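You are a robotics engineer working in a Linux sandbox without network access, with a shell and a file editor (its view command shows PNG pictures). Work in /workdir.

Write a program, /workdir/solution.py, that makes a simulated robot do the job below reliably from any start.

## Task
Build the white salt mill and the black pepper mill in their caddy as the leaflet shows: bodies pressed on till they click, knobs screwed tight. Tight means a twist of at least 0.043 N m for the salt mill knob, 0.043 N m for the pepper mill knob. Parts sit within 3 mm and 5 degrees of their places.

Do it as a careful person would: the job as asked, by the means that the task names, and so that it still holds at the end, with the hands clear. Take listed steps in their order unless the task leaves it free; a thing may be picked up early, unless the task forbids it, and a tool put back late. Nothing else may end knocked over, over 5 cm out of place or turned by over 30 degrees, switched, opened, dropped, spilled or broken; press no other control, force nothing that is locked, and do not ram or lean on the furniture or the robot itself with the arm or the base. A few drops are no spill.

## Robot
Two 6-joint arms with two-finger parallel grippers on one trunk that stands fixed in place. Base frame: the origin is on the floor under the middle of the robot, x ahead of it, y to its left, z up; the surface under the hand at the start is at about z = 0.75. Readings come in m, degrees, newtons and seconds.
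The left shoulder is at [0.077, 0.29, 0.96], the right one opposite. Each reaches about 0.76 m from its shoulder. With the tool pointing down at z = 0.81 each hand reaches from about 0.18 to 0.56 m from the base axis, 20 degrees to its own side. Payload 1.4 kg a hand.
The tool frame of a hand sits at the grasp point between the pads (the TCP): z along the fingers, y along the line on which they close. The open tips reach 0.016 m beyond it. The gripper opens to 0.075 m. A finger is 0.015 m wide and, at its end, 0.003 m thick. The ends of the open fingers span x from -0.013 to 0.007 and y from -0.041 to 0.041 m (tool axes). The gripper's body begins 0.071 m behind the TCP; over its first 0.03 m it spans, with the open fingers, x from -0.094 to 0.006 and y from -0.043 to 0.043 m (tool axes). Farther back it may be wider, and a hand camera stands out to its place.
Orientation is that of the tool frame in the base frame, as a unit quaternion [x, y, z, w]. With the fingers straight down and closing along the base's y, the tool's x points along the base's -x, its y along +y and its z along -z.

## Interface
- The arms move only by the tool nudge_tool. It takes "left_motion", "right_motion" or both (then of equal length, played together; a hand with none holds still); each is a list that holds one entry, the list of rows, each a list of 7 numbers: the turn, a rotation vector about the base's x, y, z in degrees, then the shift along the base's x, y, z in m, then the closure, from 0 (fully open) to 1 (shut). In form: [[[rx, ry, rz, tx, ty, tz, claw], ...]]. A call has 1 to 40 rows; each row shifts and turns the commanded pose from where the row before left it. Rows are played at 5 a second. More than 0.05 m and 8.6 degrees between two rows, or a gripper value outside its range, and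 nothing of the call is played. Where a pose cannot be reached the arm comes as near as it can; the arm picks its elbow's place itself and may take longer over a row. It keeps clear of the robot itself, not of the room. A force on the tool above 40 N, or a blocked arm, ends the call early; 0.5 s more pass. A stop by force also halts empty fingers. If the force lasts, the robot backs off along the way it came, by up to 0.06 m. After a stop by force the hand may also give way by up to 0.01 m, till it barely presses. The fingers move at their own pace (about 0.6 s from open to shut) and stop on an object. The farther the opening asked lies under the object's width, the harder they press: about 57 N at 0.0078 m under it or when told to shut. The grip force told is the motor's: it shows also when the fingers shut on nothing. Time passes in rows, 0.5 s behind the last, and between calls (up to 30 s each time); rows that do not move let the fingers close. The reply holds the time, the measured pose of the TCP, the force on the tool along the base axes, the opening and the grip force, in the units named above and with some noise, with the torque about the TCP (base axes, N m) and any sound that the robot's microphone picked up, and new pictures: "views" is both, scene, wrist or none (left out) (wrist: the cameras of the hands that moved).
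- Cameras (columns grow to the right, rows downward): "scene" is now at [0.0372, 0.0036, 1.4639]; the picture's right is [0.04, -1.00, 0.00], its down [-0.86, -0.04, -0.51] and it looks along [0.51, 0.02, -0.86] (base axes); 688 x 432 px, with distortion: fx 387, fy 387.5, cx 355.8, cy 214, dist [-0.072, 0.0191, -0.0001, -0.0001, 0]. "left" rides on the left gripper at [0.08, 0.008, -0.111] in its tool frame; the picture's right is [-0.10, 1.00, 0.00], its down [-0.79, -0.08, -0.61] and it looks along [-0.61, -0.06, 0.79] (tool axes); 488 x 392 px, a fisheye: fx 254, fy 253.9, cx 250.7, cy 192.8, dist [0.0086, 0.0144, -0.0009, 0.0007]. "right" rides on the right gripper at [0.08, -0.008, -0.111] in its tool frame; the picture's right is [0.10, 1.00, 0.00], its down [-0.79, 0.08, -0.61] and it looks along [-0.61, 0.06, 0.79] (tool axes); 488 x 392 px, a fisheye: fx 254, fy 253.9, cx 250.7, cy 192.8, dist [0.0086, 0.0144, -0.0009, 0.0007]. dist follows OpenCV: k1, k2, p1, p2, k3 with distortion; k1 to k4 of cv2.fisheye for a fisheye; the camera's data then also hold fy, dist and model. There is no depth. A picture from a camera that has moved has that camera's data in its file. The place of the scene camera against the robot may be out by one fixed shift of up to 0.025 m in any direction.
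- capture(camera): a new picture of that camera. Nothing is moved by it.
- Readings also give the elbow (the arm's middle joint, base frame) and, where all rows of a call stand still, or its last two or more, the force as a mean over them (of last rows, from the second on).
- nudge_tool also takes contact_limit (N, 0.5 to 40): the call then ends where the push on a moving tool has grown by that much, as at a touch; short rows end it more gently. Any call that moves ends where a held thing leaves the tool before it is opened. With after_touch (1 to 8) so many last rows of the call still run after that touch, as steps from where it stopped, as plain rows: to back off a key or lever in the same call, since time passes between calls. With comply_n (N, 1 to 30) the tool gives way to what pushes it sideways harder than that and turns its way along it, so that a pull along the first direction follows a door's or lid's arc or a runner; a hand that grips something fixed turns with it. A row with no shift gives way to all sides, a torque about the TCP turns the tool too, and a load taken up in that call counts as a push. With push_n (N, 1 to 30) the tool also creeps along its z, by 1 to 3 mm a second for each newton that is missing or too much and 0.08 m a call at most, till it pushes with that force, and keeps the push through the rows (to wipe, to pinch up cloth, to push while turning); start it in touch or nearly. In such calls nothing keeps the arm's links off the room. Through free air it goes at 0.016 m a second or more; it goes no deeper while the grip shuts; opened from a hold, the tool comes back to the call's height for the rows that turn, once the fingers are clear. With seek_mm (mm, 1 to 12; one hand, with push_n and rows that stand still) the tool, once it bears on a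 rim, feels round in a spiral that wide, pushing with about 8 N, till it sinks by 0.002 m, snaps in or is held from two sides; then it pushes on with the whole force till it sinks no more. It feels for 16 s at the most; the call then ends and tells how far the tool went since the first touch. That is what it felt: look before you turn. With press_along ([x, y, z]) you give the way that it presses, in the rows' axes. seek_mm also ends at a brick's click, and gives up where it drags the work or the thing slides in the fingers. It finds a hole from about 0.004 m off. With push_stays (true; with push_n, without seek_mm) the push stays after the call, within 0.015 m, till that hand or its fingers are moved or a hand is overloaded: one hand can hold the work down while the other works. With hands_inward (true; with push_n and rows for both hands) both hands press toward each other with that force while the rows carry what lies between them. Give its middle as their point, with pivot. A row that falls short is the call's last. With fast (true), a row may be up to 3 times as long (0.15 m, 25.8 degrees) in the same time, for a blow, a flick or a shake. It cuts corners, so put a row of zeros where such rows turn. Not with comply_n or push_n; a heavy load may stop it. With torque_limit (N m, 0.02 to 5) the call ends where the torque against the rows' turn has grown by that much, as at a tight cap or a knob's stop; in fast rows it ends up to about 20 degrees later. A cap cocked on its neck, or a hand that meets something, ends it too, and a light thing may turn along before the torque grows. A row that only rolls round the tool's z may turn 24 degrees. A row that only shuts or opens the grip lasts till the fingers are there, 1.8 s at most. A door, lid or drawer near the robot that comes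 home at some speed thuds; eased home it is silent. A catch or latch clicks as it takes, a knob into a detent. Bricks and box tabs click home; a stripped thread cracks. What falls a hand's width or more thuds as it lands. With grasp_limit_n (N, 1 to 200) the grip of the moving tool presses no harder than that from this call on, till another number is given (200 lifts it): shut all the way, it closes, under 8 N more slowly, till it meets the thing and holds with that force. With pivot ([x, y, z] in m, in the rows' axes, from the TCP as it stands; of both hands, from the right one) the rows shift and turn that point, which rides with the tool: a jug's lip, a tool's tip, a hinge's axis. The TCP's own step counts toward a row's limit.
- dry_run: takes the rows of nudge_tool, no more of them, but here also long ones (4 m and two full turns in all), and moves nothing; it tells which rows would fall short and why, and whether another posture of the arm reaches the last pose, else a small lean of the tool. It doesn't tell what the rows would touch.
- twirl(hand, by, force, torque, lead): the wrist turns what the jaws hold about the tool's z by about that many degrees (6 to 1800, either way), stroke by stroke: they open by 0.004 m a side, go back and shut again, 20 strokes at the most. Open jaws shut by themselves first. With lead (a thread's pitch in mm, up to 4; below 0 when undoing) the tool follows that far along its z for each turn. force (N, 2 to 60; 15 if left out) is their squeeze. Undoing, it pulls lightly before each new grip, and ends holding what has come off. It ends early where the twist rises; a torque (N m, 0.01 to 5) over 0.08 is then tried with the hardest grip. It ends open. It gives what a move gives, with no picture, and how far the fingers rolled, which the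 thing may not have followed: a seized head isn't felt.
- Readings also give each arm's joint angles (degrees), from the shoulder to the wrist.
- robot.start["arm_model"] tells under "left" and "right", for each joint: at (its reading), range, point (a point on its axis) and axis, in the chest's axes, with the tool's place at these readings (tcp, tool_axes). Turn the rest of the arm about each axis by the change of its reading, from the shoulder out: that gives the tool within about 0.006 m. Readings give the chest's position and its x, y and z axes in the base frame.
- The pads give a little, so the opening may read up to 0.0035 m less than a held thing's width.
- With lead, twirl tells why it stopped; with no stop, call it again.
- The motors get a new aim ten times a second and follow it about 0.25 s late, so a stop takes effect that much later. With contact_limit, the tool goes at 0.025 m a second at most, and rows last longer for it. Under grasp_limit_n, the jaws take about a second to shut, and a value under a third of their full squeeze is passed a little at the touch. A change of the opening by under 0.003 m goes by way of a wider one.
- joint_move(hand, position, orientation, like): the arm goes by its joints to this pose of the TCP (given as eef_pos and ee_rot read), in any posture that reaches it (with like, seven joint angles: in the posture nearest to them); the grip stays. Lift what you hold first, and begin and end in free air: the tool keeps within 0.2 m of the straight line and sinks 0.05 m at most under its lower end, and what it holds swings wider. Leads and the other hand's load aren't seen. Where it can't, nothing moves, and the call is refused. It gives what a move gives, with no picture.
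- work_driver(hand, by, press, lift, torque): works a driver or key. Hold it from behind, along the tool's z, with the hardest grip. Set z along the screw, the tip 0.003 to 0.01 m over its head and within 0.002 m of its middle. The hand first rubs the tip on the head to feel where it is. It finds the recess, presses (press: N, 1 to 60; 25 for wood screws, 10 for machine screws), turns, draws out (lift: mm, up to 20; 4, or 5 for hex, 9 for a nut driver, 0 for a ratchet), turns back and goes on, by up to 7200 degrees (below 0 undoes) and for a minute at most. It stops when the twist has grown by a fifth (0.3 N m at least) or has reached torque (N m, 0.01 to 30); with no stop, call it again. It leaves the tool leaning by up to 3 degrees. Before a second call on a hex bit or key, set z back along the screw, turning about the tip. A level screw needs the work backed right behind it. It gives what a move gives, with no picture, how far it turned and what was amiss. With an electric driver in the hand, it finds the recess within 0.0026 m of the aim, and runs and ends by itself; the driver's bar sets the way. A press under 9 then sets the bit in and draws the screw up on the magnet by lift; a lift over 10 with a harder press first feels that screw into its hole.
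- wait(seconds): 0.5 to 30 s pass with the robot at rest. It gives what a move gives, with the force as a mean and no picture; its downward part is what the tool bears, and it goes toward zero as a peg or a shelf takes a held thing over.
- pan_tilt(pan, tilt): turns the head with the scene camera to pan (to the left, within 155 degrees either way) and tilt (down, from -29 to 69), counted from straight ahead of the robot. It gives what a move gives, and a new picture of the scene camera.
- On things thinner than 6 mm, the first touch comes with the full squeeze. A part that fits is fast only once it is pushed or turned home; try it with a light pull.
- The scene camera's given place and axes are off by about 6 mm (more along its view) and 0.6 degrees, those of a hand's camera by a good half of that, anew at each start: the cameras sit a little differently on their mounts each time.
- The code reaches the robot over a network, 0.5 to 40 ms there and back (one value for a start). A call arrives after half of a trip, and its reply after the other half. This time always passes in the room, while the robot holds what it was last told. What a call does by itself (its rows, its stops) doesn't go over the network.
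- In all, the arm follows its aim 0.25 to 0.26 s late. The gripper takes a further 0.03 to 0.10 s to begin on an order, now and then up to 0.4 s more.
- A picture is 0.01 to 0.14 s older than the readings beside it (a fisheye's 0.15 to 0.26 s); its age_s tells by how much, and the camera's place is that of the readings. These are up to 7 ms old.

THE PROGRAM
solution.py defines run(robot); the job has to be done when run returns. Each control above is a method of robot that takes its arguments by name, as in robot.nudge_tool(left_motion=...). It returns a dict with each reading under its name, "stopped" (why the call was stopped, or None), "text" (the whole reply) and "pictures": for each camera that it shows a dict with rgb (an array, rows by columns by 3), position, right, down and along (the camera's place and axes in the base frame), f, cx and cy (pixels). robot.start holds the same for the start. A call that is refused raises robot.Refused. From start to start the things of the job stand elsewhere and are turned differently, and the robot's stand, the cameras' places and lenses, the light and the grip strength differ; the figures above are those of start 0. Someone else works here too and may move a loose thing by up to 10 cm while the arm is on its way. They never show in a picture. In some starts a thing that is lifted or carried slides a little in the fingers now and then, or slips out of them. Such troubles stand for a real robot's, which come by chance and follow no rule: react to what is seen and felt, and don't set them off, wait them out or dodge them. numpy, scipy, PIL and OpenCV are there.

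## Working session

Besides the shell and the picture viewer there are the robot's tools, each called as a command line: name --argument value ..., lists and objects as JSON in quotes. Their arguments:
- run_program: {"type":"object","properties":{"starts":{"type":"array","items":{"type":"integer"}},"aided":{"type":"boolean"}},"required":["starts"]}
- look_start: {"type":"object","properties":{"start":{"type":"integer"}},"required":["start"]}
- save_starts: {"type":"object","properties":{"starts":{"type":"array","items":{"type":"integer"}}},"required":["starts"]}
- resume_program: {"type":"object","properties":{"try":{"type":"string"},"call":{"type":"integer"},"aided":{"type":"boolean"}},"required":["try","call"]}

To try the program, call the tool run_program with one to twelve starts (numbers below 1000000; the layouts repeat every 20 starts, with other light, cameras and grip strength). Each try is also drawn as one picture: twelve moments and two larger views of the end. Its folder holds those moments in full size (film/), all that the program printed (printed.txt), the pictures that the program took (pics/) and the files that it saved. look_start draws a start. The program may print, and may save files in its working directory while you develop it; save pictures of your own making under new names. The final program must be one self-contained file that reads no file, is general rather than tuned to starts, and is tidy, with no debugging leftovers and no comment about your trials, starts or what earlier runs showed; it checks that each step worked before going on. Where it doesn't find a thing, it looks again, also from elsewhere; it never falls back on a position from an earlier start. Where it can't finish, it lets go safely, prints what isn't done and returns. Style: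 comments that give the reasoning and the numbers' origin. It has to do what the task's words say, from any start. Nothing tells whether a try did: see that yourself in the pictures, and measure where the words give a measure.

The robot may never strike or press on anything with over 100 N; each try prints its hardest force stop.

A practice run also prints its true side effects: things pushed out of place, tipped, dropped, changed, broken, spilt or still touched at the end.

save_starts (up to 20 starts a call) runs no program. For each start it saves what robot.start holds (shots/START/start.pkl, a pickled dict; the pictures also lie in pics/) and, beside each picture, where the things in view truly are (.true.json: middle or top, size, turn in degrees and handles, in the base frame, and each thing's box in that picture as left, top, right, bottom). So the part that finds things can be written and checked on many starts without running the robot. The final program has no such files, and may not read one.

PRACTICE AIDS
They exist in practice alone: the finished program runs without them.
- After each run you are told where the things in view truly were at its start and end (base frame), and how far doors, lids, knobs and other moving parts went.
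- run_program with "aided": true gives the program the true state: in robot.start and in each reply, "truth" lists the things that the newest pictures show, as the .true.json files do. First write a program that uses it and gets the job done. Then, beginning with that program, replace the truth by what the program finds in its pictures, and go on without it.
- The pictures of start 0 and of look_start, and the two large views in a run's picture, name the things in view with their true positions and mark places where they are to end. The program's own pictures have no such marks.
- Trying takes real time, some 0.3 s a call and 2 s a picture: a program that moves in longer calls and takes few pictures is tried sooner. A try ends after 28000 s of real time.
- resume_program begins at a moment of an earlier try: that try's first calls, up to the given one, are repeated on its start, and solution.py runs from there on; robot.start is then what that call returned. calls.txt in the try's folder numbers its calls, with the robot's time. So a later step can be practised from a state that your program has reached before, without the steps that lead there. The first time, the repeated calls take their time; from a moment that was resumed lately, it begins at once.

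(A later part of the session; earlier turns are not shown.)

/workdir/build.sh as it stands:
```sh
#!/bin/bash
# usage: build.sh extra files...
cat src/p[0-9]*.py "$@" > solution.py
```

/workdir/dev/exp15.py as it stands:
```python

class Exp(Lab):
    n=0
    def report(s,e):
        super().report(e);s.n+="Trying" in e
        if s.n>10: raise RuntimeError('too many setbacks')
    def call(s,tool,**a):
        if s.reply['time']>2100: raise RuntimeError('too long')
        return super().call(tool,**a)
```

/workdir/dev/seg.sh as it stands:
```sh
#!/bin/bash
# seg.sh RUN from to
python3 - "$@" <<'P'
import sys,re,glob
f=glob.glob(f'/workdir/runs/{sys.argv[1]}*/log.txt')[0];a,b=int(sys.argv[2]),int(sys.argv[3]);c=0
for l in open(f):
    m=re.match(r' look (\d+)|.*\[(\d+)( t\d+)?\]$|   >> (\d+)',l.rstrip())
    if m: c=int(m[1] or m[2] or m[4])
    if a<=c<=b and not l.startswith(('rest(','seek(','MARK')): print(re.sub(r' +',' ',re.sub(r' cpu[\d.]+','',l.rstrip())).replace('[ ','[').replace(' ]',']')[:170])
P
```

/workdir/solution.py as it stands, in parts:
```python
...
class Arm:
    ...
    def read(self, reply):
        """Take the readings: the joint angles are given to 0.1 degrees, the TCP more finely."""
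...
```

```bash
cat /tmp/bash_jobs.1000/f51115dab4bf/stdout /tmp/bash_jobs.1000/f51115dab4bf/stderr
```

```text
100 ......... .........  471 t1069 cpu79 sfo:0.0 pfo:0.0 ssh:0.2 psh:0.2 sri:0.5 pri:0.8 ssp:0.7 psp:1.2 sbo:0.1 pbo:0.1 she:0.1 phe:0.2 skn:0.1 pkn:0.1 R120 R142 R37 L45 []
101 ......... ...XX....  424 t958 cpu82 sfo:0.0 pfo:0.0 ssh:0.4 psh:0.0 sri:0.6 pri:0.7 ssp:0.4 psp:0.5 sbo:0.2 pbo:0.0 she:0.4 phe:0.1 skn:0.2 pkn:0.0 R180 R180 R52 R45 []
102 ......... .........  452 t1023 cpu78 sfo:0.5 pfo:0.0 ssh:0.2 psh:0.3 sri:0.7 pri:0.4 ssp:0.8 psp:1.1 sbo:0.2 pbo:0.1 she:0.2 phe:0.4 skn:0.1 pkn:0.0 R142 R150 R45 L37 []
103 ......... .........  465 t1019 cpu101 sfo:inf DOWN pfo:0.0 ssh:0.5 psh:0.0 sri:inf DOWN pri:0.7 ssp:0.8 psp:2.0 sbo:0.2 pbo:0.1 she:0.3 phe:0.1 skn:0.4 pkn:0.4 R135 R157 R30 R45 []
104 ......... .........  436 t979 cpu77 sfo:0.2 pfo:0.0 ssh:0.2 psh:0.1 sri:2.1 pri:0.9 ssp:1.6 psp:0.5 sbo:0.1 pbo:0.1 she:0.7 phe:0.2 skn:0.0 pkn:0.0 R150 R180 R52 L37 []
105 ......... .........  450 t984 cpu63 sfo:0.1 pfo:0.0 ssh:0.3 psh:0.5 sri:0.8 pri:2.1 ssp:1.1 psp:1.6 sbo:0.1 pbo:0.7 she:0.2 phe:0.6 skn:0.1 pkn:0.1 R150 R135 R52 R45 []
106 ......... .........  435 t971 cpu52 sfo:0.3 pfo:0.1 ssh:0.4 psh:0.5 sri:0.6 pri:2.2 ssp:0.6 psp:0.8 sbo:0.2 pbo:0.3 she:0.1 phe:1.1 skn:0.0 pkn:0.3 L180 L150 L45 L52 []
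107 ....X.... .........  448 t1000 cpu60 sfo:0.0 pfo:0.2 ssh:0.3 psh:0.2 sri:0.6 pri:0.5 ssp:0.7 psp:0.4 sbo:0.1 pbo:0.1 she:0.2 phe:0.2 skn:0.1 pkn:0.0 R135 L180 L45 R37 []
108 ......... .........  470 t1022 cpu55 sfo:0.3 pfo:0.1 ssh:0.3 psh:0.3 sri:2.1 pri:1.0 ssp:0.6 psp:1.6 sbo:0.2 pbo:0.7 she:inf DOWN phe:0.7 skn:0.2 pkn:0.3 R142 R127 R52 R37 []
109 ......... .........  432 t970 cpu55 sfo:0.0 pfo:0.0 ssh:0.4 psh:0.2 sri:0.5 pri:1.9 ssp:0.7 psp:1.2 sbo:0.0 pbo:0.1 she:0.1 phe:0.1 skn:0.3 pkn:0.0 R180 R165 R37 L37 []
110 ......... .........  422 t967 cpu77 sfo:0.8 pfo:0.0 ssh:0.4 psh:0.3 sri:0.7 pri:0.4 ssp:0.5 psp:2.0 sbo:0.1 pbo:0.1 she:0.2 phe:0.7 skn:0.1 pkn:0.0 R180 R180 R45 R52 []
111 ......... .........  436 t971 cpu68 sfo:0.0 pfo:0.0 ssh:0.3 psh:0.2 sri:2.8 pri:0.9 ssp:0.5 psp:0.8 sbo:0.1 pbo:0.0 she:0.4 phe:0.2 skn:0.9 pkn:0.0 R142 R180 R52 R52 []
112 ......... .........  469 t1069 cpu77 sfo:0.2 pfo:0.1 ssh:0.2 psh:0.2 sri:0.6 pri:0.7 ssp:0.6 psp:0.6 sbo:0.1 pbo:0.1 she:0.1 phe:0.2 skn:0.0 pkn:0.1 R127 R142 R37 L45 []
113 ......... .........  454 t1030 cpu76 sfo:0.0 pfo:0.1 ssh:0.3 psh:0.4 sri:0.5 pri:2.1 ssp:1.0 psp:1.6 sbo:0.1 pbo:0.5 she:0.3 phe:1.6 skn:0.0 pkn:0.1 L142 L142 L15 L52 []
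114 ...XX.... .........  436 t968 cpu79 sfo:0.5 pfo:0.2 ssh:0.3 psh:0.3 sri:0.6 pri:2.7 ssp:0.5 psp:1.7 sbo:0.0 pbo:0.2 she:0.2 phe:0.3 skn:0.0 pkn:0.0 L180 L142 L52 L45 []
115 ......... .........  424 t969 cpu77 sfo:0.0 pfo:0.0 ssh:0.2 psh:0.3 sri:1.8 pri:0.8 ssp:0.5 psp:2.0 sbo:0.0 pbo:0.1 she:0.1 phe:1.1 skn:0.0 pkn:0.0 L180 L180 L37 R37 []
116 ......... .........  458 t1040 cpu54 sfo:0.0 pfo:0.2 ssh:0.3 psh:0.2 sri:0.6 pri:1.9 ssp:0.8 psp:0.7 sbo:0.1 pbo:0.3 she:0.3 phe:2.2 skn:2.2 pkn:0.1 L142 L135 R30 L45 []
117 ......... ....X....  423 t951 cpu53 sfo:0.0 pfo:0.4 ssh:0.2 psh:0.1 sri:1.7 pri:2.1 ssp:0.5 psp:1.0 sbo:0.0 pbo:0.4 she:0.4 phe:0.2 skn:0.0 pkn:0.1 L180 L180 L52 L45 []
118 ......... .........  453 t1031 cpu66 sfo:inf DOWN pfo:0.0 ssh:0.3 psh:0.0 sri:inf DOWN pri:0.6 ssp:1.7 psp:0.4 sbo:0.2 pbo:0.5 she:1.4 phe:0.1 skn:0.4 pkn:0.0 R142 R180 R45 R45 []
119 ......... .........  474 t1061 cpu52 sfo:0.0 pfo:0.2 ssh:0.3 psh:0.4 sri:0.6 pri:1.6 ssp:1.7 psp:1.3 sbo:0.2 pbo:0.3 she:0.7 phe:1.0 skn:0.1 pkn:0.2 L135 L120 R30 L37 []
```

```bash
cd /workdir; ./build.sh dev/lab.py dev/exp15.py; python3 -c "import ast;ast.parse(open('solution.py').read())"; mkdir -p tmp/v25; cp src/*.py tmp/v25/
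```

```text
(no output)
```

run_program --starts '[140,141,142,143,144,145,146,147,149,153,155,156]' --aided true

```text
start 140: the program ran to its end; ended at 1605 s after 620 calls; force stops 0; side effects: none; picture: runs/025_start140/film.png
truly, at the start (base frame, m): mill caddy middle [0.483, 0.021, 0.759], turned -98.0 degrees; salt mill foot middle [0.351, 0.374, 0.759], turned 117.0 degrees; salt grinder shaft middle [0.602, 0.116, 0.819], turned -85.0 degrees; salt grinder ring middle [0.374, 0.208, 0.757], turned 6.0 degrees; mill spring middle [0.466, 0.304, 0.758], turned -174.0 degrees; salt mill head middle [0.481, 0.174, 0.767], turned 67.0 degrees; pepper mill foot middle [0.404, -0.304, 0.759], turned -149.0 degrees; pepper grinder shaft middle [0.608, 0.056, 0.819], turned -85.0 degrees; pepper grinder ring middle [0.493, -0.244, 0.757], turned -154.0 degrees; mill spring middle [0.558, -0.175, 0.758], turned 142.0 degrees; pepper mill head middle [0.27, -0.086, 0.767], turned 156.0 degrees; salt mill body middle [0.324, 0.127, 0.794], turned -174.0 degrees; salt mill knob middle [0.503, 0.381, 0.758], turned -170.0 degrees; pepper mill body middle [0.57, -0.123, 0.794], turned 95.0 degrees; pepper mill knob middle [0.483, -0.132, 0.758], turned 139.0 degrees; pulp sweep middle [0.572, -0.406, 0.757], turned -40.0 degrees
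truly, at the end (base frame, m): mill caddy middle [0.483, 0.021, 0.759], turned -98.0 degrees; salt mill foot middle [0.493, 0.063, 0.77], turned 59.0 degrees; salt mill head middle [0.493, 0.062, 0.872], turned 151.0 degrees; pepper mill foot middle [0.481, -0.022, 0.77], turned -128.0 degrees; pepper mill head middle [0.481, -0.022, 0.872], turned -179.0 degrees; salt mill body middle [0.493, 0.063, 0.817], turned 172.0 degrees; salt mill knob middle [0.493, 0.062, 0.898], turned -90.0 degrees; pepper mill body middle [0.481, -0.022, 0.817], turned 93.0 degrees; pepper mill knob middle [0.481, -0.022, 0.898], turned 174.0 degrees; juicer jug middle [0.504, -0.523, 0.78], turned -174.0 degrees; pulp sweep middle [0.572, -0.406, 0.757], turned -40.0 degrees
SETBACK 140 Trying to fit the pepper spring: something near the pepper spring has been moved.
The salt knob took a twist of 0.08 N m.
The pepper knob took a twist of 0.09 N m.
Both mills are built, and their knobs are tight.

start 141: the program ran to its end; ended at 1954 s after 738 calls; force stops 0; side effects: none; picture: runs/025_start141/film.png
truly, at the start (base frame, m): mill caddy middle [0.34, -0.107, 0.759], turned 167.0 degrees; salt mill foot middle [0.49, -0.027, 0.759], turned -98.0 degrees; salt grinder shaft middle [0.601, -0.163, 0.819], turned -107.0 degrees; salt grinder ring middle [0.37, 0.253, 0.757], turned -171.0 degrees; mill spring middle [0.383, -0.014, 0.758], turned -125.0 degrees; salt mill head middle [0.593, 0.054, 0.767], turned 131.0 degrees; pepper mill foot middle [0.363, -0.42, 0.759], turned -158.0 degrees; pepper grinder shaft middle [0.583, -0.22, 0.819], turned -107.0 degrees; pepper grinder ring middle [0.57, -0.051, 0.757], turned 27.0 degrees; mill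 spring middle [0.389, -0.212, 0.758], turned -160.0 degrees; pepper mill head middle [0.484, -0.355, 0.767], turned 155.0 degrees; salt mill body middle [0.475, 0.333, 0.794], turned -19.0 degrees; salt mill knob middle [0.66, 0.179, 0.758], turned -106.0 degrees; pepper mill body middle [0.486, -0.267, 0.794], turned -77.0 degrees; pepper mill knob middle [0.56, -0.397, 0.758], turned 15.0 degrees; shaft holder middle [0.592, -0.192, 0.756], turned -107.0 degrees
truly, at the end (base frame, m): mill caddy middle [0.34, -0.107, 0.759], turned 167.0 degrees; salt mill foot middle [0.381, -0.121, 0.77], turned -114.0 degrees; salt mill head middle [0.38, -0.122, 0.872], turned 57.0 degrees; pepper mill foot middle [0.297, -0.102, 0.77], turned -178.0 degrees; pepper mill head middle [0.297, -0.102, 0.872], turned 151.0 degrees; salt mill body middle [0.381, -0.121, 0.817], turned -82.0 degrees; salt mill knob middle [0.38, -0.122, 0.898], turned 174.0 degrees; pepper mill body middle [0.297, -0.102, 0.817], turned -48.0 degrees; pepper mill knob middle [0.297, -0.102, 0.898], turned 33.0 degrees
SETBACK 225 Trying to fit the pepper body: the pepper body doesn't go in.
SETBACK 303 Trying to fit the pepper body: the pepper body doesn't go in.
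The salt knob took a twist of 0.15 N m.
The pepper knob took a twist of 0.10 N m.
Both mills are built, and their knobs are tight.

start 142: the program ran to its end; ended at 1466 s after 559 calls; force stops 0; side effects: none; picture: runs/025_start142/film.png
truly, at the start (base frame, m): mill caddy middle [0.493, -0.043, 0.759], turned -92.0 degrees; salt mill foot middle [0.535, 0.314, 0.759], turned -156.0 degrees; salt grinder shaft middle [0.609, 0.098, 0.819], turned -77.0 degrees; salt grinder ring middle [0.372, 0.391, 0.757], turned 4.0 degrees; mill spring middle [0.485, 0.14, 0.758], turned 82.0 degrees; salt mill head middle [0.328, 0.1, 0.767], turned -28.0 degrees; pepper mill foot middle [0.487, -0.236, 0.759], turned 139.0 degrees; pepper grinder shaft middle [0.622, 0.04, 0.819], turned -77.0 degrees; pepper grinder ring middle [0.407, -0.34, 0.757], turned 103.0 degrees; mill spring middle [0.649, -0.3, 0.758], turned 44.0 degrees; pepper mill head middle [0.649, -0.104, 0.767], turned 175.0 degrees; salt mill body middle [0.447, 0.319, 0.794], turned 58.0 degrees; salt mill knob middle [0.564, 0.23, 0.758], turned -11.0 degrees; pepper mill body middle [0.337, -0.002, 0.794], turned -5.0 degrees; pepper mill knob middle [0.387, -0.131, 0.758], turned -97.0 degrees; shaft holder middle [0.616, 0.069, 0.756], turned -77.0 degrees
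truly, at the end (base frame, m): mill caddy middle [0.493, -0.044, 0.759], turned -92.0 degrees; salt mill foot middle [0.498, -0.001, 0.77], turned 120.0 degrees; salt mill head middle [0.497, -0.001, 0.872], turned 10.0 degrees; pepper mill foot middle [0.496, -0.087, 0.77], turned 168.0 degrees; pepper mill head middle [0.495, -0.087, 0.872], turned -114.0 degrees; salt mill body middle [0.498, -0.001, 0.817], turned 2.0 degrees; salt mill knob middle [0.497, -0.001, 0.898], turned 14.0 degrees; pepper mill body middle [0.496, -0.087, 0.817], turned -41.0 degrees; pepper mill knob middle [0.495, -0.087, 0.898], turned -77.0 degrees; juicer jug middle [0.504, -0.523, 0.78], turned -174.0 degrees; pulp sweep middle [0.572, -0.406, 0.757], turned -40.0 degrees
The salt knob took a twist of 0.11 N m.
The pepper knob took a twist of 0.11 N m.
Both mills are built, and their knobs are tight.

start 143: the program ran to its end; ended at 1758 s after 704 calls; force stops 0; side effects: none; picture: runs/025_start143/film.png
truly, at the start (base frame, m): mill caddy middle [0.553, -0.242, 0.759], turned -169.0 degrees; salt mill foot middle [0.557, 0.29, 0.759], turned 177.0 degrees; salt grinder shaft middle [0.488, -0.002, 0.819], turned -96.0 degrees; salt grinder ring middle [0.611, 0.176, 0.757], turned 111.0 degrees; mill spring middle [0.598, 0.08, 0.758], turned -75.0 degrees; salt mill head middle [0.372, 0.019, 0.767], turned 129.0 degrees; pepper mill foot middle [0.309, -0.133, 0.759], turned -108.0 degrees; pepper grinder shaft middle [0.482, -0.061, 0.819], turned -96.0 degrees; pepper grinder ring middle [0.395, -0.254, 0.757], turned -99.0 degrees; mill spring middle [0.507, -0.158, 0.758], turned -58.0 degrees; pepper mill head middle [0.407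, 0.131, 0.767], turned 76.0 degrees; salt mill body middle [0.392, -0.08, 0.794], turned 176.0 degrees; salt mill knob middle [0.523, 0.161, 0.758], turned -135.0 degrees; pepper mill body middle [0.475, -0.371, 0.794], turned 23.0 degrees; pepper mill knob middle [0.562, -0.332, 0.758], turned -13.0 degrees; shaft holder middle [0.485, -0.032, 0.756], turned -96.0 degrees
truly, at the end (base frame, m): mill caddy middle [0.554, -0.242, 0.759], turned -169.0 degrees; salt mill foot middle [0.597, -0.238, 0.77], turned 64.0 degrees; salt mill head middle [0.597, -0.238, 0.872], turned 174.0 degrees; pepper mill foot middle [0.511, -0.254, 0.77], turned -155.0 degrees; pepper mill head middle [0.511, -0.254, 0.872], turned 51.0 degrees; salt mill body middle [0.597, -0.238, 0.817], turned 126.0 degrees; salt mill knob middle [0.597, -0.238, 0.898], turned -119.0 degrees; pepper mill body middle [0.511, -0.254, 0.817], turned 22.0 degrees; pepper mill knob middle [0.511, -0.254, 0.898], turned 20.0 degrees
SETBACK 96 Trying to fit the salt ring: something near the salt ring has been moved.
SETBACK 101 Trying to fit the salt ring: a pose was out of reach.
SETBACK 108 Trying to fit the salt ring: a pose was out of reach.
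SETBACK 115 Trying to fit the salt ring: a pose was out of reach.
SETBACK 122 Trying to fit the salt ring: a pose was out of reach.
The salt knob took a twist of 0.10 N m.
The pepper knob took a twist of 0.11 N m.
Both mills are built, and their knobs are tight.

start 144: the program ran to its end; ended at 1472 s after 529 calls; force stops 0; side effects: none; picture: runs/025_start144/film.png
truly, at the start (base frame, m): mill caddy middle [0.356, -0.012, 0.759], turned 177.0 degrees; salt mill foot middle [0.504, 0.216, 0.759], turned 128.0 degrees; salt grinder shaft middle [0.525, 0.117, 0.819], turned -87.0 degrees; salt grinder ring middle [0.695, 0.359, 0.757], turned -3.0 degrees; mill spring middle [0.425, 0.165, 0.758], turned 1.0 degrees; salt mill head middle [0.615, 0.033, 0.767], turned 9.0 degrees; pepper mill foot middle [0.384, -0.246, 0.759], turned -7.0 degrees; pepper grinder shaft middle [0.528, 0.057, 0.819], turned -87.0 degrees; pepper grinder ring middle [0.587, -0.246, 0.757], turned -12.0 degrees; mill spring middle [0.703, -0.303, 0.758], turned -147.0 degrees; pepper mill head middle [0.531, -0.154, 0.767], turned 16.0 degrees; salt mill body middle [0.516, 0.319, 0.794], turned -105.0 degrees; salt mill knob middle [0.405, 0.124, 0.758], turned -29.0 degrees; pepper mill body middle [0.53, -0.034, 0.794], turned 167.0 degrees; pepper mill knob middle [0.502, -0.241, 0.758], turned 51.0 degrees; juicer jug middle [0.504, -0.523, 0.78], turned -174.0 degrees
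truly, at the end (base frame, m): mill caddy middle [0.356, -0.012, 0.759], turned 177.0 degrees; salt mill foot middle [0.399, -0.018, 0.77], turned 18.0 degrees; salt mill head middle [0.399, -0.018, 0.872], turned 78.0 degrees; pepper mill foot middle [0.314, -0.014, 0.77], turned -3.0 degrees; pepper mill head middle [0.315, -0.014, 0.872], turned 69.0 degrees; salt mill body middle [0.399, -0.018, 0.817], turned -150.0 degrees; salt mill knob middle [0.399, -0.018, 0.898], turned -27.0 degrees; pepper mill body middle [0.314, -0.014, 0.817], turned 164.0 degrees; pepper mill knob middle [0.315, -0.014, 0.898], turned 79.0 degrees; juicer jug middle [0.504, -0.523, 0.78], turned -174.0 degrees; pulp sweep middle [0.572, -0.406, 0.757], turned -40.0 degrees
The salt knob took a twist of 0.12 N m.
The pepper knob took a twist of 0.13 N m.
Both mills are built, and their knobs are tight.

start 145: the program ran to its end; ended at 1458 s after 582 calls; force stops 0; side effects: none; picture: runs/025_start145/film.png
truly, at the start (base frame, m): mill caddy middle [0.488, -0.098, 0.759], turned -3.0 degrees; salt mill foot middle [0.577, 0.204, 0.759], turned -87.0 degrees; salt grinder shaft middle [0.648, 0.073, 0.819], turned -78.0 degrees; salt grinder ring middle [0.335, 0.251, 0.757], turned -48.0 degrees; mill spring middle [0.502, 0.104, 0.758], turned -36.0 degrees; salt mill head middle [0.533, 0.046, 0.767], turned 30.0 degrees; pepper mill foot middle [0.535, -0.277, 0.759], turned -101.0 degrees; pepper grinder shaft middle [0.66, 0.014, 0.819], turned -78.0 degrees; pepper grinder ring middle [0.577, -0.184, 0.757], turned 103.0 degrees; mill spring middle [0.627, -0.199, 0.758], turned -126.0 degrees; pepper mill head middle [0.305, -0.201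, 0.767], turned -164.0 degrees; salt mill body middle [0.377, 0.039, 0.794], turned 107.0 degrees; salt mill knob middle [0.326, 0.159, 0.758], turned 30.0 degrees; pepper mill body middle [0.734, -0.287, 0.794], turned -25.0 degrees; pepper mill knob middle [0.407, -0.323, 0.758], turned -172.0 degrees; juicer jug middle [0.554, -0.573, 0.78], turned -174.0 degrees
truly, at the end (base frame, m): mill caddy middle [0.488, -0.098, 0.759], turned -3.0 degrees; salt mill foot middle [0.445, -0.091, 0.77], turned -124.0 degrees; salt mill head middle [0.445, -0.092, 0.872], turned 105.0 degrees; pepper mill head middle [0.532, -0.096, 0.872], turned -139.0 degrees; salt mill body middle [0.445, -0.091, 0.817], turned 78.0 degrees; salt mill knob middle [0.445, -0.092, 0.898], turned 20.0 degrees; pepper mill body middle [0.531, -0.096, 0.817], turned 40.0 degrees; pepper mill knob middle [0.532, -0.096, 0.898], turned -95.0 degrees
The salt knob took a twist of 0.09 N m.
The pepper knob took a twist of 0.11 N m.
Both mills are built, and their knobs are tight.

start 146: the program ran to its end; ended at 1419 s after 539 calls; force stops 0; side effects: none; picture: runs/025_start146/film.png
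truly, at the start (base frame, m): mill caddy middle [0.434, 0.102, 0.759], turned 0.0 degrees; salt mill foot middle [0.678, 0.198, 0.759], turned -154.0 degrees; salt grinder shaft middle [0.663, 0.083, 0.819], turned -80.0 degrees; salt grinder ring middle [0.588, 0.283, 0.757], turned -179.0 degrees; mill spring middle [0.559, 0.188, 0.758], turned -167.0 degrees; salt mill head middle [0.457, 0.292, 0.767], turned -75.0 degrees; pepper mill foot middle [0.495, -0.216, 0.759], turned 32.0 degrees; pepper grinder shaft middle [0.674, 0.024, 0.819], turned -80.0 degrees; pepper grinder ring middle [0.636, -0.061, 0.757], turned -35.0 degrees; mill spring middle [0.435, -0.11, 0.758], turned 160.0 degrees; pepper mill head middle [0.664, -0.186, 0.767], turned 143.0 degrees; salt mill body middle [0.633, 0.395, 0.794], turned -63.0 degrees; salt mill knob middle [0.485, 0.378, 0.758], turned -129.0 degrees; pepper mill body middle [0.543, -0.063, 0.794], turned -97.0 degrees; pepper mill knob middle [0.52, 0.026, 0.758], turned -62.0 degrees; shaft holder middle [0.668, 0.053, 0.756], turned -80.0 degrees
truly, at the end (base frame, m): mill caddy middle [0.434, 0.102, 0.759], turned 0.0 degrees; salt mill foot middle [0.391, 0.107, 0.77], turned 166.0 degrees; salt mill head middle [0.391, 0.107, 0.872], turned -82.0 degrees; pepper mill foot middle [0.478, 0.105, 0.77], turned 51.0 degrees; pepper mill head middle [0.478, 0.105, 0.872], turned -169.0 degrees; salt mill body middle [0.391, 0.107, 0.817], turned -119.0 degrees; salt mill knob middle [0.391, 0.108, 0.898], turned -175.0 degrees; pepper mill body middle [0.478, 0.105, 0.817], turned -97.0 degrees; pepper mill knob middle [0.478, 0.105, 0.898], turned -79.0 degrees; juicer jug middle [0.554, -0.473, 0.78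], turned -174.0 degrees
The salt knob took a twist of 0.11 N m.
The pepper knob took a twist of 0.12 N m.
Both mills are built, and their knobs are tight.

start 147: the program ran to its end; ended at 1545 s after 638 calls; force stops 0; side effects: none; picture: runs/025_start147/film.png
truly, at the start (base frame, m): mill caddy middle [0.435, 0.024, 0.759], turned 154.0 degrees; salt mill foot middle [0.365, 0.205, 0.759], turned -130.0 degrees; salt grinder shaft middle [0.611, -0.01, 0.819], turned -88.0 degrees; salt grinder ring middle [0.446, 0.179, 0.757], turned 157.0 degrees; mill spring middle [0.518, 0.161, 0.758], turned 105.0 degrees; salt mill head middle [0.529, 0.394, 0.767], turned 151.0 degrees; pepper mill foot middle [0.643, -0.268, 0.759], turned -56.0 degrees; pepper grinder shaft middle [0.612, -0.07, 0.819], turned -88.0 degrees; pepper grinder ring middle [0.445, -0.133, 0.757], turned 162.0 degrees; mill spring middle [0.322, -0.089, 0.758], turned -82.0 degrees; pepper mill head middle [0.503, -0.23, 0.767], turned -175.0 degrees; salt mill body middle [0.614, 0.177, 0.794], turned 153.0 degrees; salt mill knob middle [0.387, 0.394, 0.758], turned 165.0 degrees; pepper mill body middle [0.587, -0.148, 0.794], turned 1.0 degrees; pepper mill knob middle [0.406, -0.298, 0.758], turned 75.0 degrees; juicer jug middle [0.504, -0.523, 0.78], turned -174.0 degrees
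truly, at the end (base frame, m): mill caddy middle [0.435, 0.024, 0.759], turned 154.0 degrees; salt mill foot middle [0.472, 0.002, 0.77], turned -172.0 degrees; salt mill head middle [0.472, 0.002, 0.872], turned 136.0 degrees; pepper mill foot middle [0.394, 0.038, 0.77], turned -10.0 degrees; pepper mill head middle [0.394, 0.038, 0.872], turned -131.0 degrees; salt mill body middle [0.472, 0.002, 0.817], turned 111.0 degrees; salt mill knob middle [0.472, 0.002, 0.898], turned 149.0 degrees; pepper mill body middle [0.394, 0.038, 0.817], turned 14.0 degrees; pepper mill knob middle [0.394, 0.038, 0.898], turned 106.0 degrees; juicer jug middle [0.504, -0.523, 0.78], turned -174.0 degrees; pulp sweep middle [0.572, -0.406, 0.757], turned -40.0 degrees
SETBACK 143 Trying to fit the pepper spring: the hand doesn't get to the pepper spring.
The salt knob took a twist of 0.15 N m.
The pepper knob took a twist of 0.13 N m.
Both mills are built, and their knobs are tight.

start 149: the program ran to its end; ended at 1387 s after 518 calls; force stops 0; side effects: none; picture: runs/025_start149/film.png
truly, at the start (base frame, m): mill caddy middle [0.384, -0.017, 0.759], turned -31.0 degrees; salt mill foot middle [0.403, 0.287, 0.759], turned -108.0 degrees; salt grinder shaft middle [0.624, -0.019, 0.819], turned -97.0 degrees; salt grinder ring middle [0.541, 0.274, 0.757], turned 135.0 degrees; mill spring middle [0.601, 0.071, 0.758], turned 62.0 degrees; salt mill head middle [0.536, 0.148, 0.767], turned 57.0 degrees; pepper mill foot middle [0.336, -0.235, 0.759], turned 64.0 degrees; pepper grinder shaft middle [0.617, -0.078, 0.819], turned -97.0 degrees; pepper grinder ring middle [0.648, -0.226, 0.757], turned -143.0 degrees; mill spring middle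 [0.579, -0.224, 0.758], turned -94.0 degrees; pepper mill head middle [0.459, -0.417, 0.767], turned 17.0 degrees; salt mill body middle [0.418, 0.111, 0.794], turned -158.0 degrees; salt mill knob middle [0.655, 0.074, 0.758], turned -10.0 degrees; pepper mill body middle [0.582, -0.386, 0.794], turned 1.0 degrees; pepper mill knob middle [0.514, -0.08, 0.758], turned 55.0 degrees; juicer jug middle [0.504, -0.623, 0.78], turned -174.0 degrees
truly, at the end (base frame, m): mill caddy middle [0.384, -0.017, 0.759], turned -31.0 degrees; salt mill foot middle [0.349, 0.008, 0.77], turned -179.0 degrees; salt mill head middle [0.349, 0.007, 0.872], turned 35.0 degrees; pepper mill foot middle [0.424, -0.036, 0.77], turned 74.0 degrees; pepper mill head middle [0.424, -0.037, 0.872], turned 116.0 degrees; salt mill body middle [0.349, 0.008, 0.817], turned 169.0 degrees; salt mill knob middle [0.349, 0.007, 0.898], turned -57.0 degrees; pepper mill body middle [0.424, -0.036, 0.817], turned 48.0 degrees; pepper mill knob middle [0.424, -0.037, 0.898], turned 123.0 degrees
SETBACK 14 Trying to fit the salt foot: something near the salt foot has been moved.
The salt knob took a twist of 0.17 N m.
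The pepper knob took a twist of 0.09 N m.
Both mills are built, and their knobs are tight.

start 153: the program ran to its end; ended at 215 s after 71 calls; force stops 0; side effects: none; picture: runs/025_start153/film.png
truly, at the start (base frame, m): mill caddy middle [0.532, 0.145, 0.759], turned -102.0 degrees; salt mill foot middle [0.432, 0.372, 0.759], turned 4.0 degrees; salt grinder shaft middle [0.635, 0.048, 0.819], turned -90.0 degrees; salt grinder ring middle [0.338, 0.244, 0.757], turned 49.0 degrees; mill spring middle [0.593, 0.263, 0.758], turned 106.0 degrees; salt mill head middle [0.659, 0.284, 0.767], turned -3.0 degrees; pepper mill foot middle [0.528, -0.005, 0.759], turned 70.0 degrees; pepper grinder shaft middle [0.635, -0.012, 0.819], turned -90.0 degrees; pepper grinder ring middle [0.529, -0.169, 0.757], turned 36.0 degrees; mill spring middle [0.525, -0.335, 0.758], turned 147.0 degrees; pepper mill head middle [0.66, 0.164, 0.767], turned 120.0 degrees; salt mill body middle [0.345, 0.12, 0.794], turned -121.0 degrees; salt mill knob middle [0.427, 0.034, 0.758], turned 88.0 degrees; pepper mill body middle [0.607, -0.188, 0.794], turned -51.0 degrees; pepper mill knob middle [0.419, -0.082, 0.758], turned -71.0 degrees; juicer jug middle [0.554, -0.523, 0.78], turned -174.0 degrees
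truly, at the end (base frame, m): mill caddy middle [0.532, 0.145, 0.759], turned -102.0 degrees; salt mill foot middle [0.544, 0.186, 0.77], turned -26.0 degrees; salt grinder shaft middle [0.635, 0.048, 0.819], turned -90.0 degrees; salt grinder ring middle [0.338, 0.244, 0.757], turned 49.0 degrees; mill spring middle [0.593, 0.263, 0.758], turned 106.0 degrees; salt mill head middle [0.659, 0.284, 0.767], turned -3.0 degrees; pepper mill foot middle [0.528, -0.005, 0.759], turned 70.0 degrees; pepper grinder shaft middle [0.635, -0.012, 0.819], turned -90.0 degrees; pepper grinder ring middle [0.529, -0.169, 0.757], turned 36.0 degrees; mill spring middle [0.525, -0.335, 0.758], turned 147.0 degrees; pepper mill head middle [0.661, 0.162, 0.767], turned 120.0 degrees; salt mill body middle [0.345, 0.12, 0.794], turned -121.0 degrees; salt mill knob middle [0.427, 0.034, 0.758], turned 88.0 degrees; pepper mill body middle [0.607, -0.188, 0.794], turned -51.0 degrees; pepper mill knob middle [0.419, -0.082, 0.758], turned -71.0 degrees
SETBACK 31 Trying to fit the pepper foot: something near the pepper foot has been moved.
SETBACK 36 Trying to fit the pepper foot: something near the pepper foot has been moved.
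SETBACK 44 Trying to fit the pepper foot: the fingers didn't close on the pepper foot.
SETBACK 50 Trying to fit the pepper foot: something near the pepper foot has been moved.
SETBACK 61 Trying to fit the pepper foot: the fingers didn't close on the pepper foot.
SETBACK 67 Trying to fit the pepper foot: something near the pepper foot has been moved.
Not done: fit the pepper foot; fit the salt shaft; fit the pepper shaft; fit the salt ring; fit the pepper ring; fit the salt spring; fit the pepper spring; fit the salt body; fit the pepper body; fit the salt head; fit the pepper head; fit the salt knob; fit the pepper knob; screw down the salt knob; screw down the pepper knob; tighten the salt knob; tighten the pepper knob.

start 155: the program ran to its end; ended at 1473 s after 559 calls; force stops 0; side effects: none; picture: runs/025_start155/film.png
truly, at the start (base frame, m): mill caddy middle [0.352, 0.057, 0.759], turned 97.0 degrees; salt mill foot middle [0.558, 0.27, 0.759], turned 132.0 degrees; salt grinder shaft middle [0.625, 0.085, 0.819], turned -84.0 degrees; salt grinder ring middle [0.464, 0.113, 0.757], turned 2.0 degrees; mill spring middle [0.509, 0.12, 0.758], turned 161.0 degrees; salt mill head middle [0.556, 0.381, 0.767], turned 67.0 degrees; pepper mill foot middle [0.475, -0.172, 0.759], turned -79.0 degrees; pepper grinder shaft middle [0.631, 0.026, 0.819], turned -84.0 degrees; pepper grinder ring middle [0.546, -0.001, 0.757], turned -179.0 degrees; pepper mill head middle [0.683, -0.066, 0.767], turned -115.0 degrees; salt mill body middle [0.465, 0.363, 0.794], turned 123.0 degrees; salt mill knob middle [0.459, 0.428, 0.758], turned 106.0 degrees; pepper mill body middle [0.593, -0.173, 0.794], turned -134.0 degrees;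 pepper mill knob middle [0.489, 0.062, 0.758], turned 18.0 degrees; juicer jug middle [0.554, -0.473, 0.78], turned -174.0 degrees; shaft holder middle [0.628, 0.055, 0.756], turned -84.0 degrees
truly, at the end (base frame, m): mill caddy middle [0.352, 0.057, 0.759], turned 97.0 degrees; salt mill foot middle [0.353, 0.014, 0.77], turned 133.0 degrees; salt mill head middle [0.352, 0.014, 0.872], turned 47.0 degrees; pepper mill foot middle [0.342, 0.1, 0.77], turned -59.0 degrees; pepper mill head middle [0.342, 0.1, 0.872], turned -79.0 degrees; salt mill body middle [0.353, 0.014, 0.817], turned 52.0 degrees; salt mill knob middle [0.352, 0.014, 0.898], turned 27.0 degrees; pepper mill body middle [0.342, 0.1, 0.817], turned -97.0 degrees; pepper mill knob middle [0.342, 0.1, 0.898], turned -8.0 degrees; juicer jug middle [0.554, -0.473, 0.78], turned -174.0 degrees
SETBACK 14 Trying to fit the salt foot: something near the salt foot has been moved.
The salt knob took a twist of 0.11 N m.
The pepper knob took a twist of 0.18 N m.
Both mills are built, and their knobs are tight.

start 156: the program ran to its end; ended at 1515 s after 554 calls; force stops 0; side effects: none; picture: runs/025_start156/film.png
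truly, at the start (base frame, m): mill caddy middle [0.519, 0.077, 0.759], turned -82.0 degrees; salt mill foot middle [0.4, 0.388, 0.759], turned -119.0 degrees; salt grinder shaft middle [0.622, 0.177, 0.819], turned -86.0 degrees; salt grinder ring middle [0.525, 0.294, 0.757], turned -58.0 degrees; mill spring middle [0.465, 0.243, 0.758], turned -110.0 degrees; salt mill head middle [0.532, -0.107, 0.767], turned -28.0 degrees; pepper mill foot middle [0.395, -0.266, 0.759], turned 152.0 degrees; pepper grinder shaft middle [0.626, 0.117, 0.819], turned -86.0 degrees; pepper grinder ring middle [0.408, 0.094, 0.757], turned -91.0 degrees; mill spring middle [0.458, -0.053, 0.758], turned 96.0 degrees; pepper mill head middle [0.617, 0.001, 0.767], turned -102.0 degrees; salt mill body middle [0.388, 0.204, 0.794], turned -59.0 degrees; salt mill knob middle [0.652, 0.232, 0.758], turned -14.0 degrees; pepper mill body middle [0.337, 0.004, 0.794], turned -107.0 degrees; pepper mill knob middle [0.324, -0.114, 0.758], turned 13.0 degrees; juicer jug middle [0.504, -0.473, 0.78], turned -174.0 degrees
truly, at the end (base frame, m): mill caddy middle [0.519, 0.077, 0.759], turned -82.0 degrees; salt mill foot middle [0.518, 0.12, 0.77], turned -156.0 degrees; salt mill head middle [0.518, 0.121, 0.872], turned 62.0 degrees; pepper mill foot middle [0.529, 0.035, 0.77], turned 173.0 degrees; pepper mill head middle [0.529, 0.035, 0.872], turned -6.0 degrees; salt mill body middle [0.518, 0.12, 0.817], turned -84.0 degrees; salt mill knob middle [0.518, 0.121, 0.898], turned 56.0 degrees; pepper mill body middle [0.529, 0.035, 0.817], turned -73.0 degrees; pepper mill knob middle [0.529, 0.035, 0.898], turned 97.0 degrees; juicer jug middle [0.504, -0.473, 0.78],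 turned -174.0 degrees; pulp sweep middle [0.572, -0.356, 0.757], turned -40.0 degrees
The salt knob took a twist of 0.12 N m.
The pepper knob took a twist of 0.13 N m.
Both mills are built, and their knobs are tight.
```

```bash
cd /workdir; dev/seg.sh 025_start153 0 52 | grep -v "^ look [0-9] \|^ look 1[0-9] " | cut -c1-170 | head -120
```

```text
overview() [2 t4]
 found caddy [530. 154.1 750.]
 found holder [636.4 25.8 750.]
 found pepper body [611.6 -185.1 750.]
 found salt body [341.1 124.9 750.]
 found pepper foot [666.8 175.6 750.]
 found salt foot [427. 385.9 750.]
 found pepper head [522.7 1. 750.]
 found salt head [661.3 296.8 750.]
 found salt ring [331.3 252.5 750.]
 found pepper ring [530.3 -167.4 750.]
 found pepper knob [417.6 -80. 750.]
 found salt knob [426.4 37.6 750.]
 found salt spring [591.1 277. 750.]
 audit [] missing ['pepper spring']
 audit [] missing ['pepper spring']
 found pepper spring [522.4 -329.9 750.]
 audit [] missing []
 audit [] missing []
 audit [] missing []
 audit [] missing []
 audit ['pepper head'] missing []
 found pepper head [523.5 -11.9 750.]
 audit ['pepper foot', 'pepper head'] missing []
 audit ['pepper foot'] missing []
fit(salt foot) [12 t58]
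fetch(salt foot) [12 t58]
take(left salt foot) [12 t58]
surround left salt foot lean 5 yaw 15 [12]
 steer 3 [-1.5 -0.2 0.5] [-0.1 0.1 0.6]
 look 20 l [-0.4 1. -0.7] [0.2 0.1 0.1] lag0.3 w50.6 sfo:82 | salt foot err [-7.1 5.4 0.4] tilt 0/0.2 inhand [-6.2 -7.1 14.2]
carry(left) [20 t76]
 look 21 l [0.6 -0.1 1.5] [-0.1 -0.2 -0.] lag0.6 w50.6 sfo:82 pfo:39 phe:29 | salt foot err [-3.2 6.5 -0.5] tilt 0/0.3 inhand [-5.6 -5.5 13.3]
enter(left) [21 t80]
 look 22 l [-1. -1.1 -0.5] [-0.1 0.2 -0.1] lag0.1 w50.6 sfo:81 pfo:39 phe:24 | salt foot err [-4.5 6.3 -0.5] tilt 1/0.8 inhand [-6.8 -5. 13.3]
 steer 4 [-2.9 0.9 -2.7] [0.4 0.5 0.2]
nod(left) [26 t87]
 SLIDE salt foot [0.5 0. -0.] [-0. 2. -0.]
 look 27 l [0.8 0.1 1.2] [0.1 -0.2 -0.] lag0.1 w50.6 sfo:83 phe:26 | salt foot err [-3.1 5.9 -0.4] tilt 3/2.8 inhand [-5.5 -4.9 13.4]
feel(left) [27 t89]
 SLIDE salt foot [0. 0. 0.] [0. 0. 0.]
 look 28 l [0.4 0.2 -0.9] [-0.1 -0. 0.1] lag0.1 w50.6 sfo:82 phe:27 | salt foot err [-3.1 5.7 -0.9] tilt 3/2.4 inhand [-5.8 -4.7 13.3]
leave(left) [28 t94]
let_go(left) [28 t94]
 look 30 l [-0.5 -0.2 -0.2] [-0. 0.1 -0.1] lag0.1 w62.7 sfo:81 pfo:38 phe:25 | salt foot err [-3.4 5.9 -0.1] tilt 0/0.0
 done fit cpu 9
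fit(pepper foot) [30 t99]
fetch(pepper foot) [30 t99]
take(left pepper foot) [30 t99]
surround left pepper foot lean 35 yaw -15 [30]
 look 31 l [0.3 -0.7 0.] [-0.1 -0.1 -0.] lag0.2 w73.7 pfo:26 | pepper foot err [131.8 179.3 0.5] tilt 0/0.0
 audit ['pepper foot'] missing ['pepper foot']
SETBACK 31 Trying to fit the pepper foot: something near the pepper foot has been moved.
withdraw() [31 t103]
let_go(left) [31 t103]
 look 33 l [-4.7 -2.7 -3.9] [0.1 1.1 -0.6] lag0.3 w73.7 she:19
overview() [34 t113]
 found pepper foot [660.8 172.7 750.]
 found pepper head [520.6 0. 750.]
 audit ['caddy', 'holder', 'salt ring', 'pepper ring', 'salt spring', 'pepper spring', 'salt body', 'pepper body', 'salt head', 'pepper head', 'salt knob', 'pepper knob']
fit(pepper foot) [35 t114]
fetch(pepper foot) [35 t114]
take(left pepper foot) [35 t114]
surround left pepper foot lean 35 yaw -8 [35]
 look 36 l [1.6 -0.8 1.3] [-0.2 -0.4 -0.] lag0.5 w73.7 pfo:34 | pepper foot err [137.9 176.6 0.5] tilt 0/0.0
 audit ['pepper foot'] missing ['pepper foot']
SETBACK 36 Trying to fit the pepper foot: something near the pepper foot has been moved.
withdraw() [36 t120]
let_go(left) [36 t120]
 look 38 l [-4.4 -0. -5.8] [0.4 1.2 -0.1] lag0.9 w73.7
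overview() [39 t129]
 found pepper foot [662.8 173.7 750.]
 audit ['caddy', 'holder', 'salt ring', 'pepper ring', 'salt spring', 'pepper spring', 'salt body', 'pepper body', 'salt head', 'pepper head', 'salt knob', 'pepper knob']
fit(pepper foot) [40 t130]
fetch(pepper foot) [40 t130]
take(left pepper foot) [40 t130]
surround left pepper foot lean 35 yaw 0 [40]
 look 41 l [1.8 -0.6 1.8] [-0.2 -0.5 -0.1] lag0.2 w73.7 pfo:40 | pepper foot err [139.4 176.9 0.5] tilt 0/0.0
 look 42 l [0.3 -1.1 0.8] [-0. -0.1 -0.1] lag0.2 w73.7 pfo:30 | pepper foot err [139.4 176.9 0.5] tilt 0/0.0
 audit ['pepper foot'] missing []
 steer 1 [1.2 -0.1 -1.2] [0. -0. -0.]
SETBACK 44 Trying to fit the pepper foot: the fingers didn't close on the pepper foot.
withdraw() [44 t143]
let_go(left) [44 t143]
 look 47 l [-0.3 -0.8 1.8] [-0. -0.1 -0.] lag1.4 w63.4 pfo:28 | pepper foot err [139.5 176.9 0.5] tilt 0/0.0
overview() [48 t153]
 audit ['caddy', 'holder', 'pepper foot', 'salt ring', 'pepper ring', 'salt spring', 'pepper spring', 'salt body', 'pepper body', 'salt head', 'pepper head', 'salt knob',
fit(pepper foot) [49 t154]
fetch(pepper foot) [49 t154]
take(left pepper foot) [49 t154]
surround left pepper foot lean 40 yaw 15 [49]
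 look 50 l [1.4 -1. 1.1] [-0.1 -0.4 -0.1] lag0.4 w74.3 pfo:31 | pepper foot err [139.5 176.8 0.5] tilt 0/0.0
 audit ['pepper foot'] missing ['pepper foot']
SETBACK 50 Trying to fit the pepper foot: something near the pepper foot has been moved.
withdraw() [50 t160]
let_go(left) [50 t160]
 look 52 l [-0. -0.9 0.5] [0. -0.1 -0.1] lag1.1 w74.3
```

```bash
cd /workdir; dev/seg.sh 025_start143 90 140 | cut -c1-260 | grep -v "^let_go\|^fetch\|^fit\|^take\|^withdraw"
```

```text
 look 90 l [-0.1 -0.4 -0.3] [-0.1 0. -0.1] lag0.5 w35.8 sri:87 | salt ring err [-0.4 1. -0.9] tilt 1/0.6 inhand [1.4 -0.3 13.4]
 look 91 l [0.4 -0.1 -0.1] [-0.1 -0. 0.] lag0.3 w35.8 sri:93 | salt ring err [0.4 0.9 -0.8] tilt 0/0.3 inhand [1.8 -0.9 13.3]
 look 93 l [0.1 -0.5 -0.2] [-0.1 0. 0.1] lag0.2 w56.1 sri:91 | salt ring err [0.3 1.1 -0.] tilt 0/0.0
surround right salt ring lean -35 yaw 98 [93]
 look 95 r [1.9 1.9 -0.3] [0.5 -0.3 0.] lag0.3 w58.8 sri:90 | salt ring err [0.3 1.1 -0.] tilt 0/0.0
 MOVED salt ring 95 96 [269. -71. 757.] [258. 23. 757.] tilt 0 0
 look 96 r [0.5 0.1 -0.2] [0. -0.1 0.] lag-0.0 w58.8 sri:6 | salt ring err [11.3 -92.9 -0.] tilt 0/0.0
 audit ['salt ring'] missing ['salt ring']
SETBACK 96 Trying to fit the salt ring: something near the salt ring has been moved.
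 look 98 r [0.5 0.7 -0.3] [0.2 -0.1 0.1] lag0.2 w74.9
overview() [99 t311]
 found salt ring [257.1 24.7 750.]
 audit ['caddy', 'holder', 'pepper ring', 'salt spring', 'pepper spring', 'salt body', 'pepper body', 'salt head', 'pepper head', 'salt knob', 'pepper knob'] missing []
surround right salt ring lean -35 yaw 128 [100]
 >> 101 None ["right hand out of reach, approached as far as the arm can: row 29 (row 29: the arm would meet the robot's body; short by 0.007 m and 2.0 degrees)"]
SETBACK 101 Trying to fit the salt ring: a pose was out of reach.
 look 103 r [0.9 0.7 0.4] [0.2 -0.2 0.] lag0.7 w74.9 sri:93 | salt ring err [-1.4 1.5 -0.] tilt 0/0.0
overview() [106 t334]
 audit ['caddy', 'holder', 'salt ring', 'pepper ring', 'salt spring', 'pepper spring', 'salt body', 'pepper body', 'salt head', 'pepper head', 'salt knob', 'pepper knob']
surround right salt ring lean -35 yaw 128 [107]
 >> 108 None ["right hand out of reach, approached as far as the arm can: row 29 (row 29: the arm would meet the robot's body; short by 0.007 m and 2.0 degrees)"]
SETBACK 108 Trying to fit the salt ring: a pose was out of reach.
 look 110 r [0.1 0.9 0.5] [0.3 -0.1 0.] lag1.0 w74.8 sri:92 | salt ring err [-1.3 1.5 -0.] tilt 0/0.0
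overview() [113 t357]
 audit ['caddy', 'holder', 'salt ring', 'pepper ring', 'salt spring', 'pepper spring', 'salt body', 'pepper body', 'salt head', 'pepper head', 'salt knob', 'pepper knob']
surround right salt ring lean -35 yaw 128 [114]
 >> 115 None ["right hand out of reach, approached as far as the arm can: row 29 (row 29: the arm would meet the robot's body; short by 0.007 m and 2.0 degrees)"]
SETBACK 115 Trying to fit the salt ring: a pose was out of reach.
 look 117 r [0.5 0.7 0.3] [0.2 -0.1 0.] lag0.7 w75.1 sri:91 | salt ring err [-1.3 1.5 -0.] tilt 0/0.0
overview() [120 t380]
 audit ['caddy', 'holder', 'salt ring', 'pepper ring', 'salt spring', 'pepper spring', 'salt body', 'pepper body', 'salt head', 'pepper head', 'salt knob', 'pepper knob']
surround right salt ring lean -25 yaw 112 [121]
 >> 122 None ["right hand out of reach, approached as far as the arm can: row 29 (row 29: the arm would meet the robot's body; short by 0.008 m and 2.0 degrees)"]
SETBACK 122 Trying to fit the salt ring: a pose was out of reach.
 look 124 r [0.3 0.5 0.2] [0.1 -0.1 0.] lag0.9 w74.7 sri:93 | salt ring err [-1.3 1.5 -0.] tilt 0/0.0
overview() [127 t401]
 audit ['caddy', 'holder', 'salt ring', 'pepper ring', 'salt spring', 'pepper spring', 'salt body', 'pepper body', 'salt head', 'pepper head', 'salt knob', 'pepper knob']
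surround right salt ring lean -25 yaw 105 [128]
 look 129 r [0.9 0.4 0.2] [0.2 -0.1 -0.] lag0.1 w58.6 sri:90 | salt ring err [-1.4 1.4 -0.] tilt 0/0.0
 look 130 r [0.1 0. -0.] [-0. -0.1 0.] lag0.1 w58.6 sri:89 | salt ring err [-1.4 1.4 -0.] tilt 0/0.0
 steer 3 [0.4 -0.2 -0.7] [-0.4 -0.9 0.4]
 look 135 r [-0.3 0.5 -0.2] [0.1 0. 0.1] lag0.4 w35.9 sri:88 | salt ring err [-1.4 1.2 0.6] tilt 0/0.8 inhand [-1.8 -1. 16.2]
carry(right) [135 t421]
 look 136 r [-0. 0.4 2.] [0.1 -0.1 0.] lag0.6 w35.9 sri:81 | salt ring err [1. 3.3 1.6] tilt 1/0.2 inhand [-1.8 2.8 17.3] rel [2. 0. 151.6]
 steer 4 [-0.2 0.6 0.2] [-0.2 0.1 -0.8]
```

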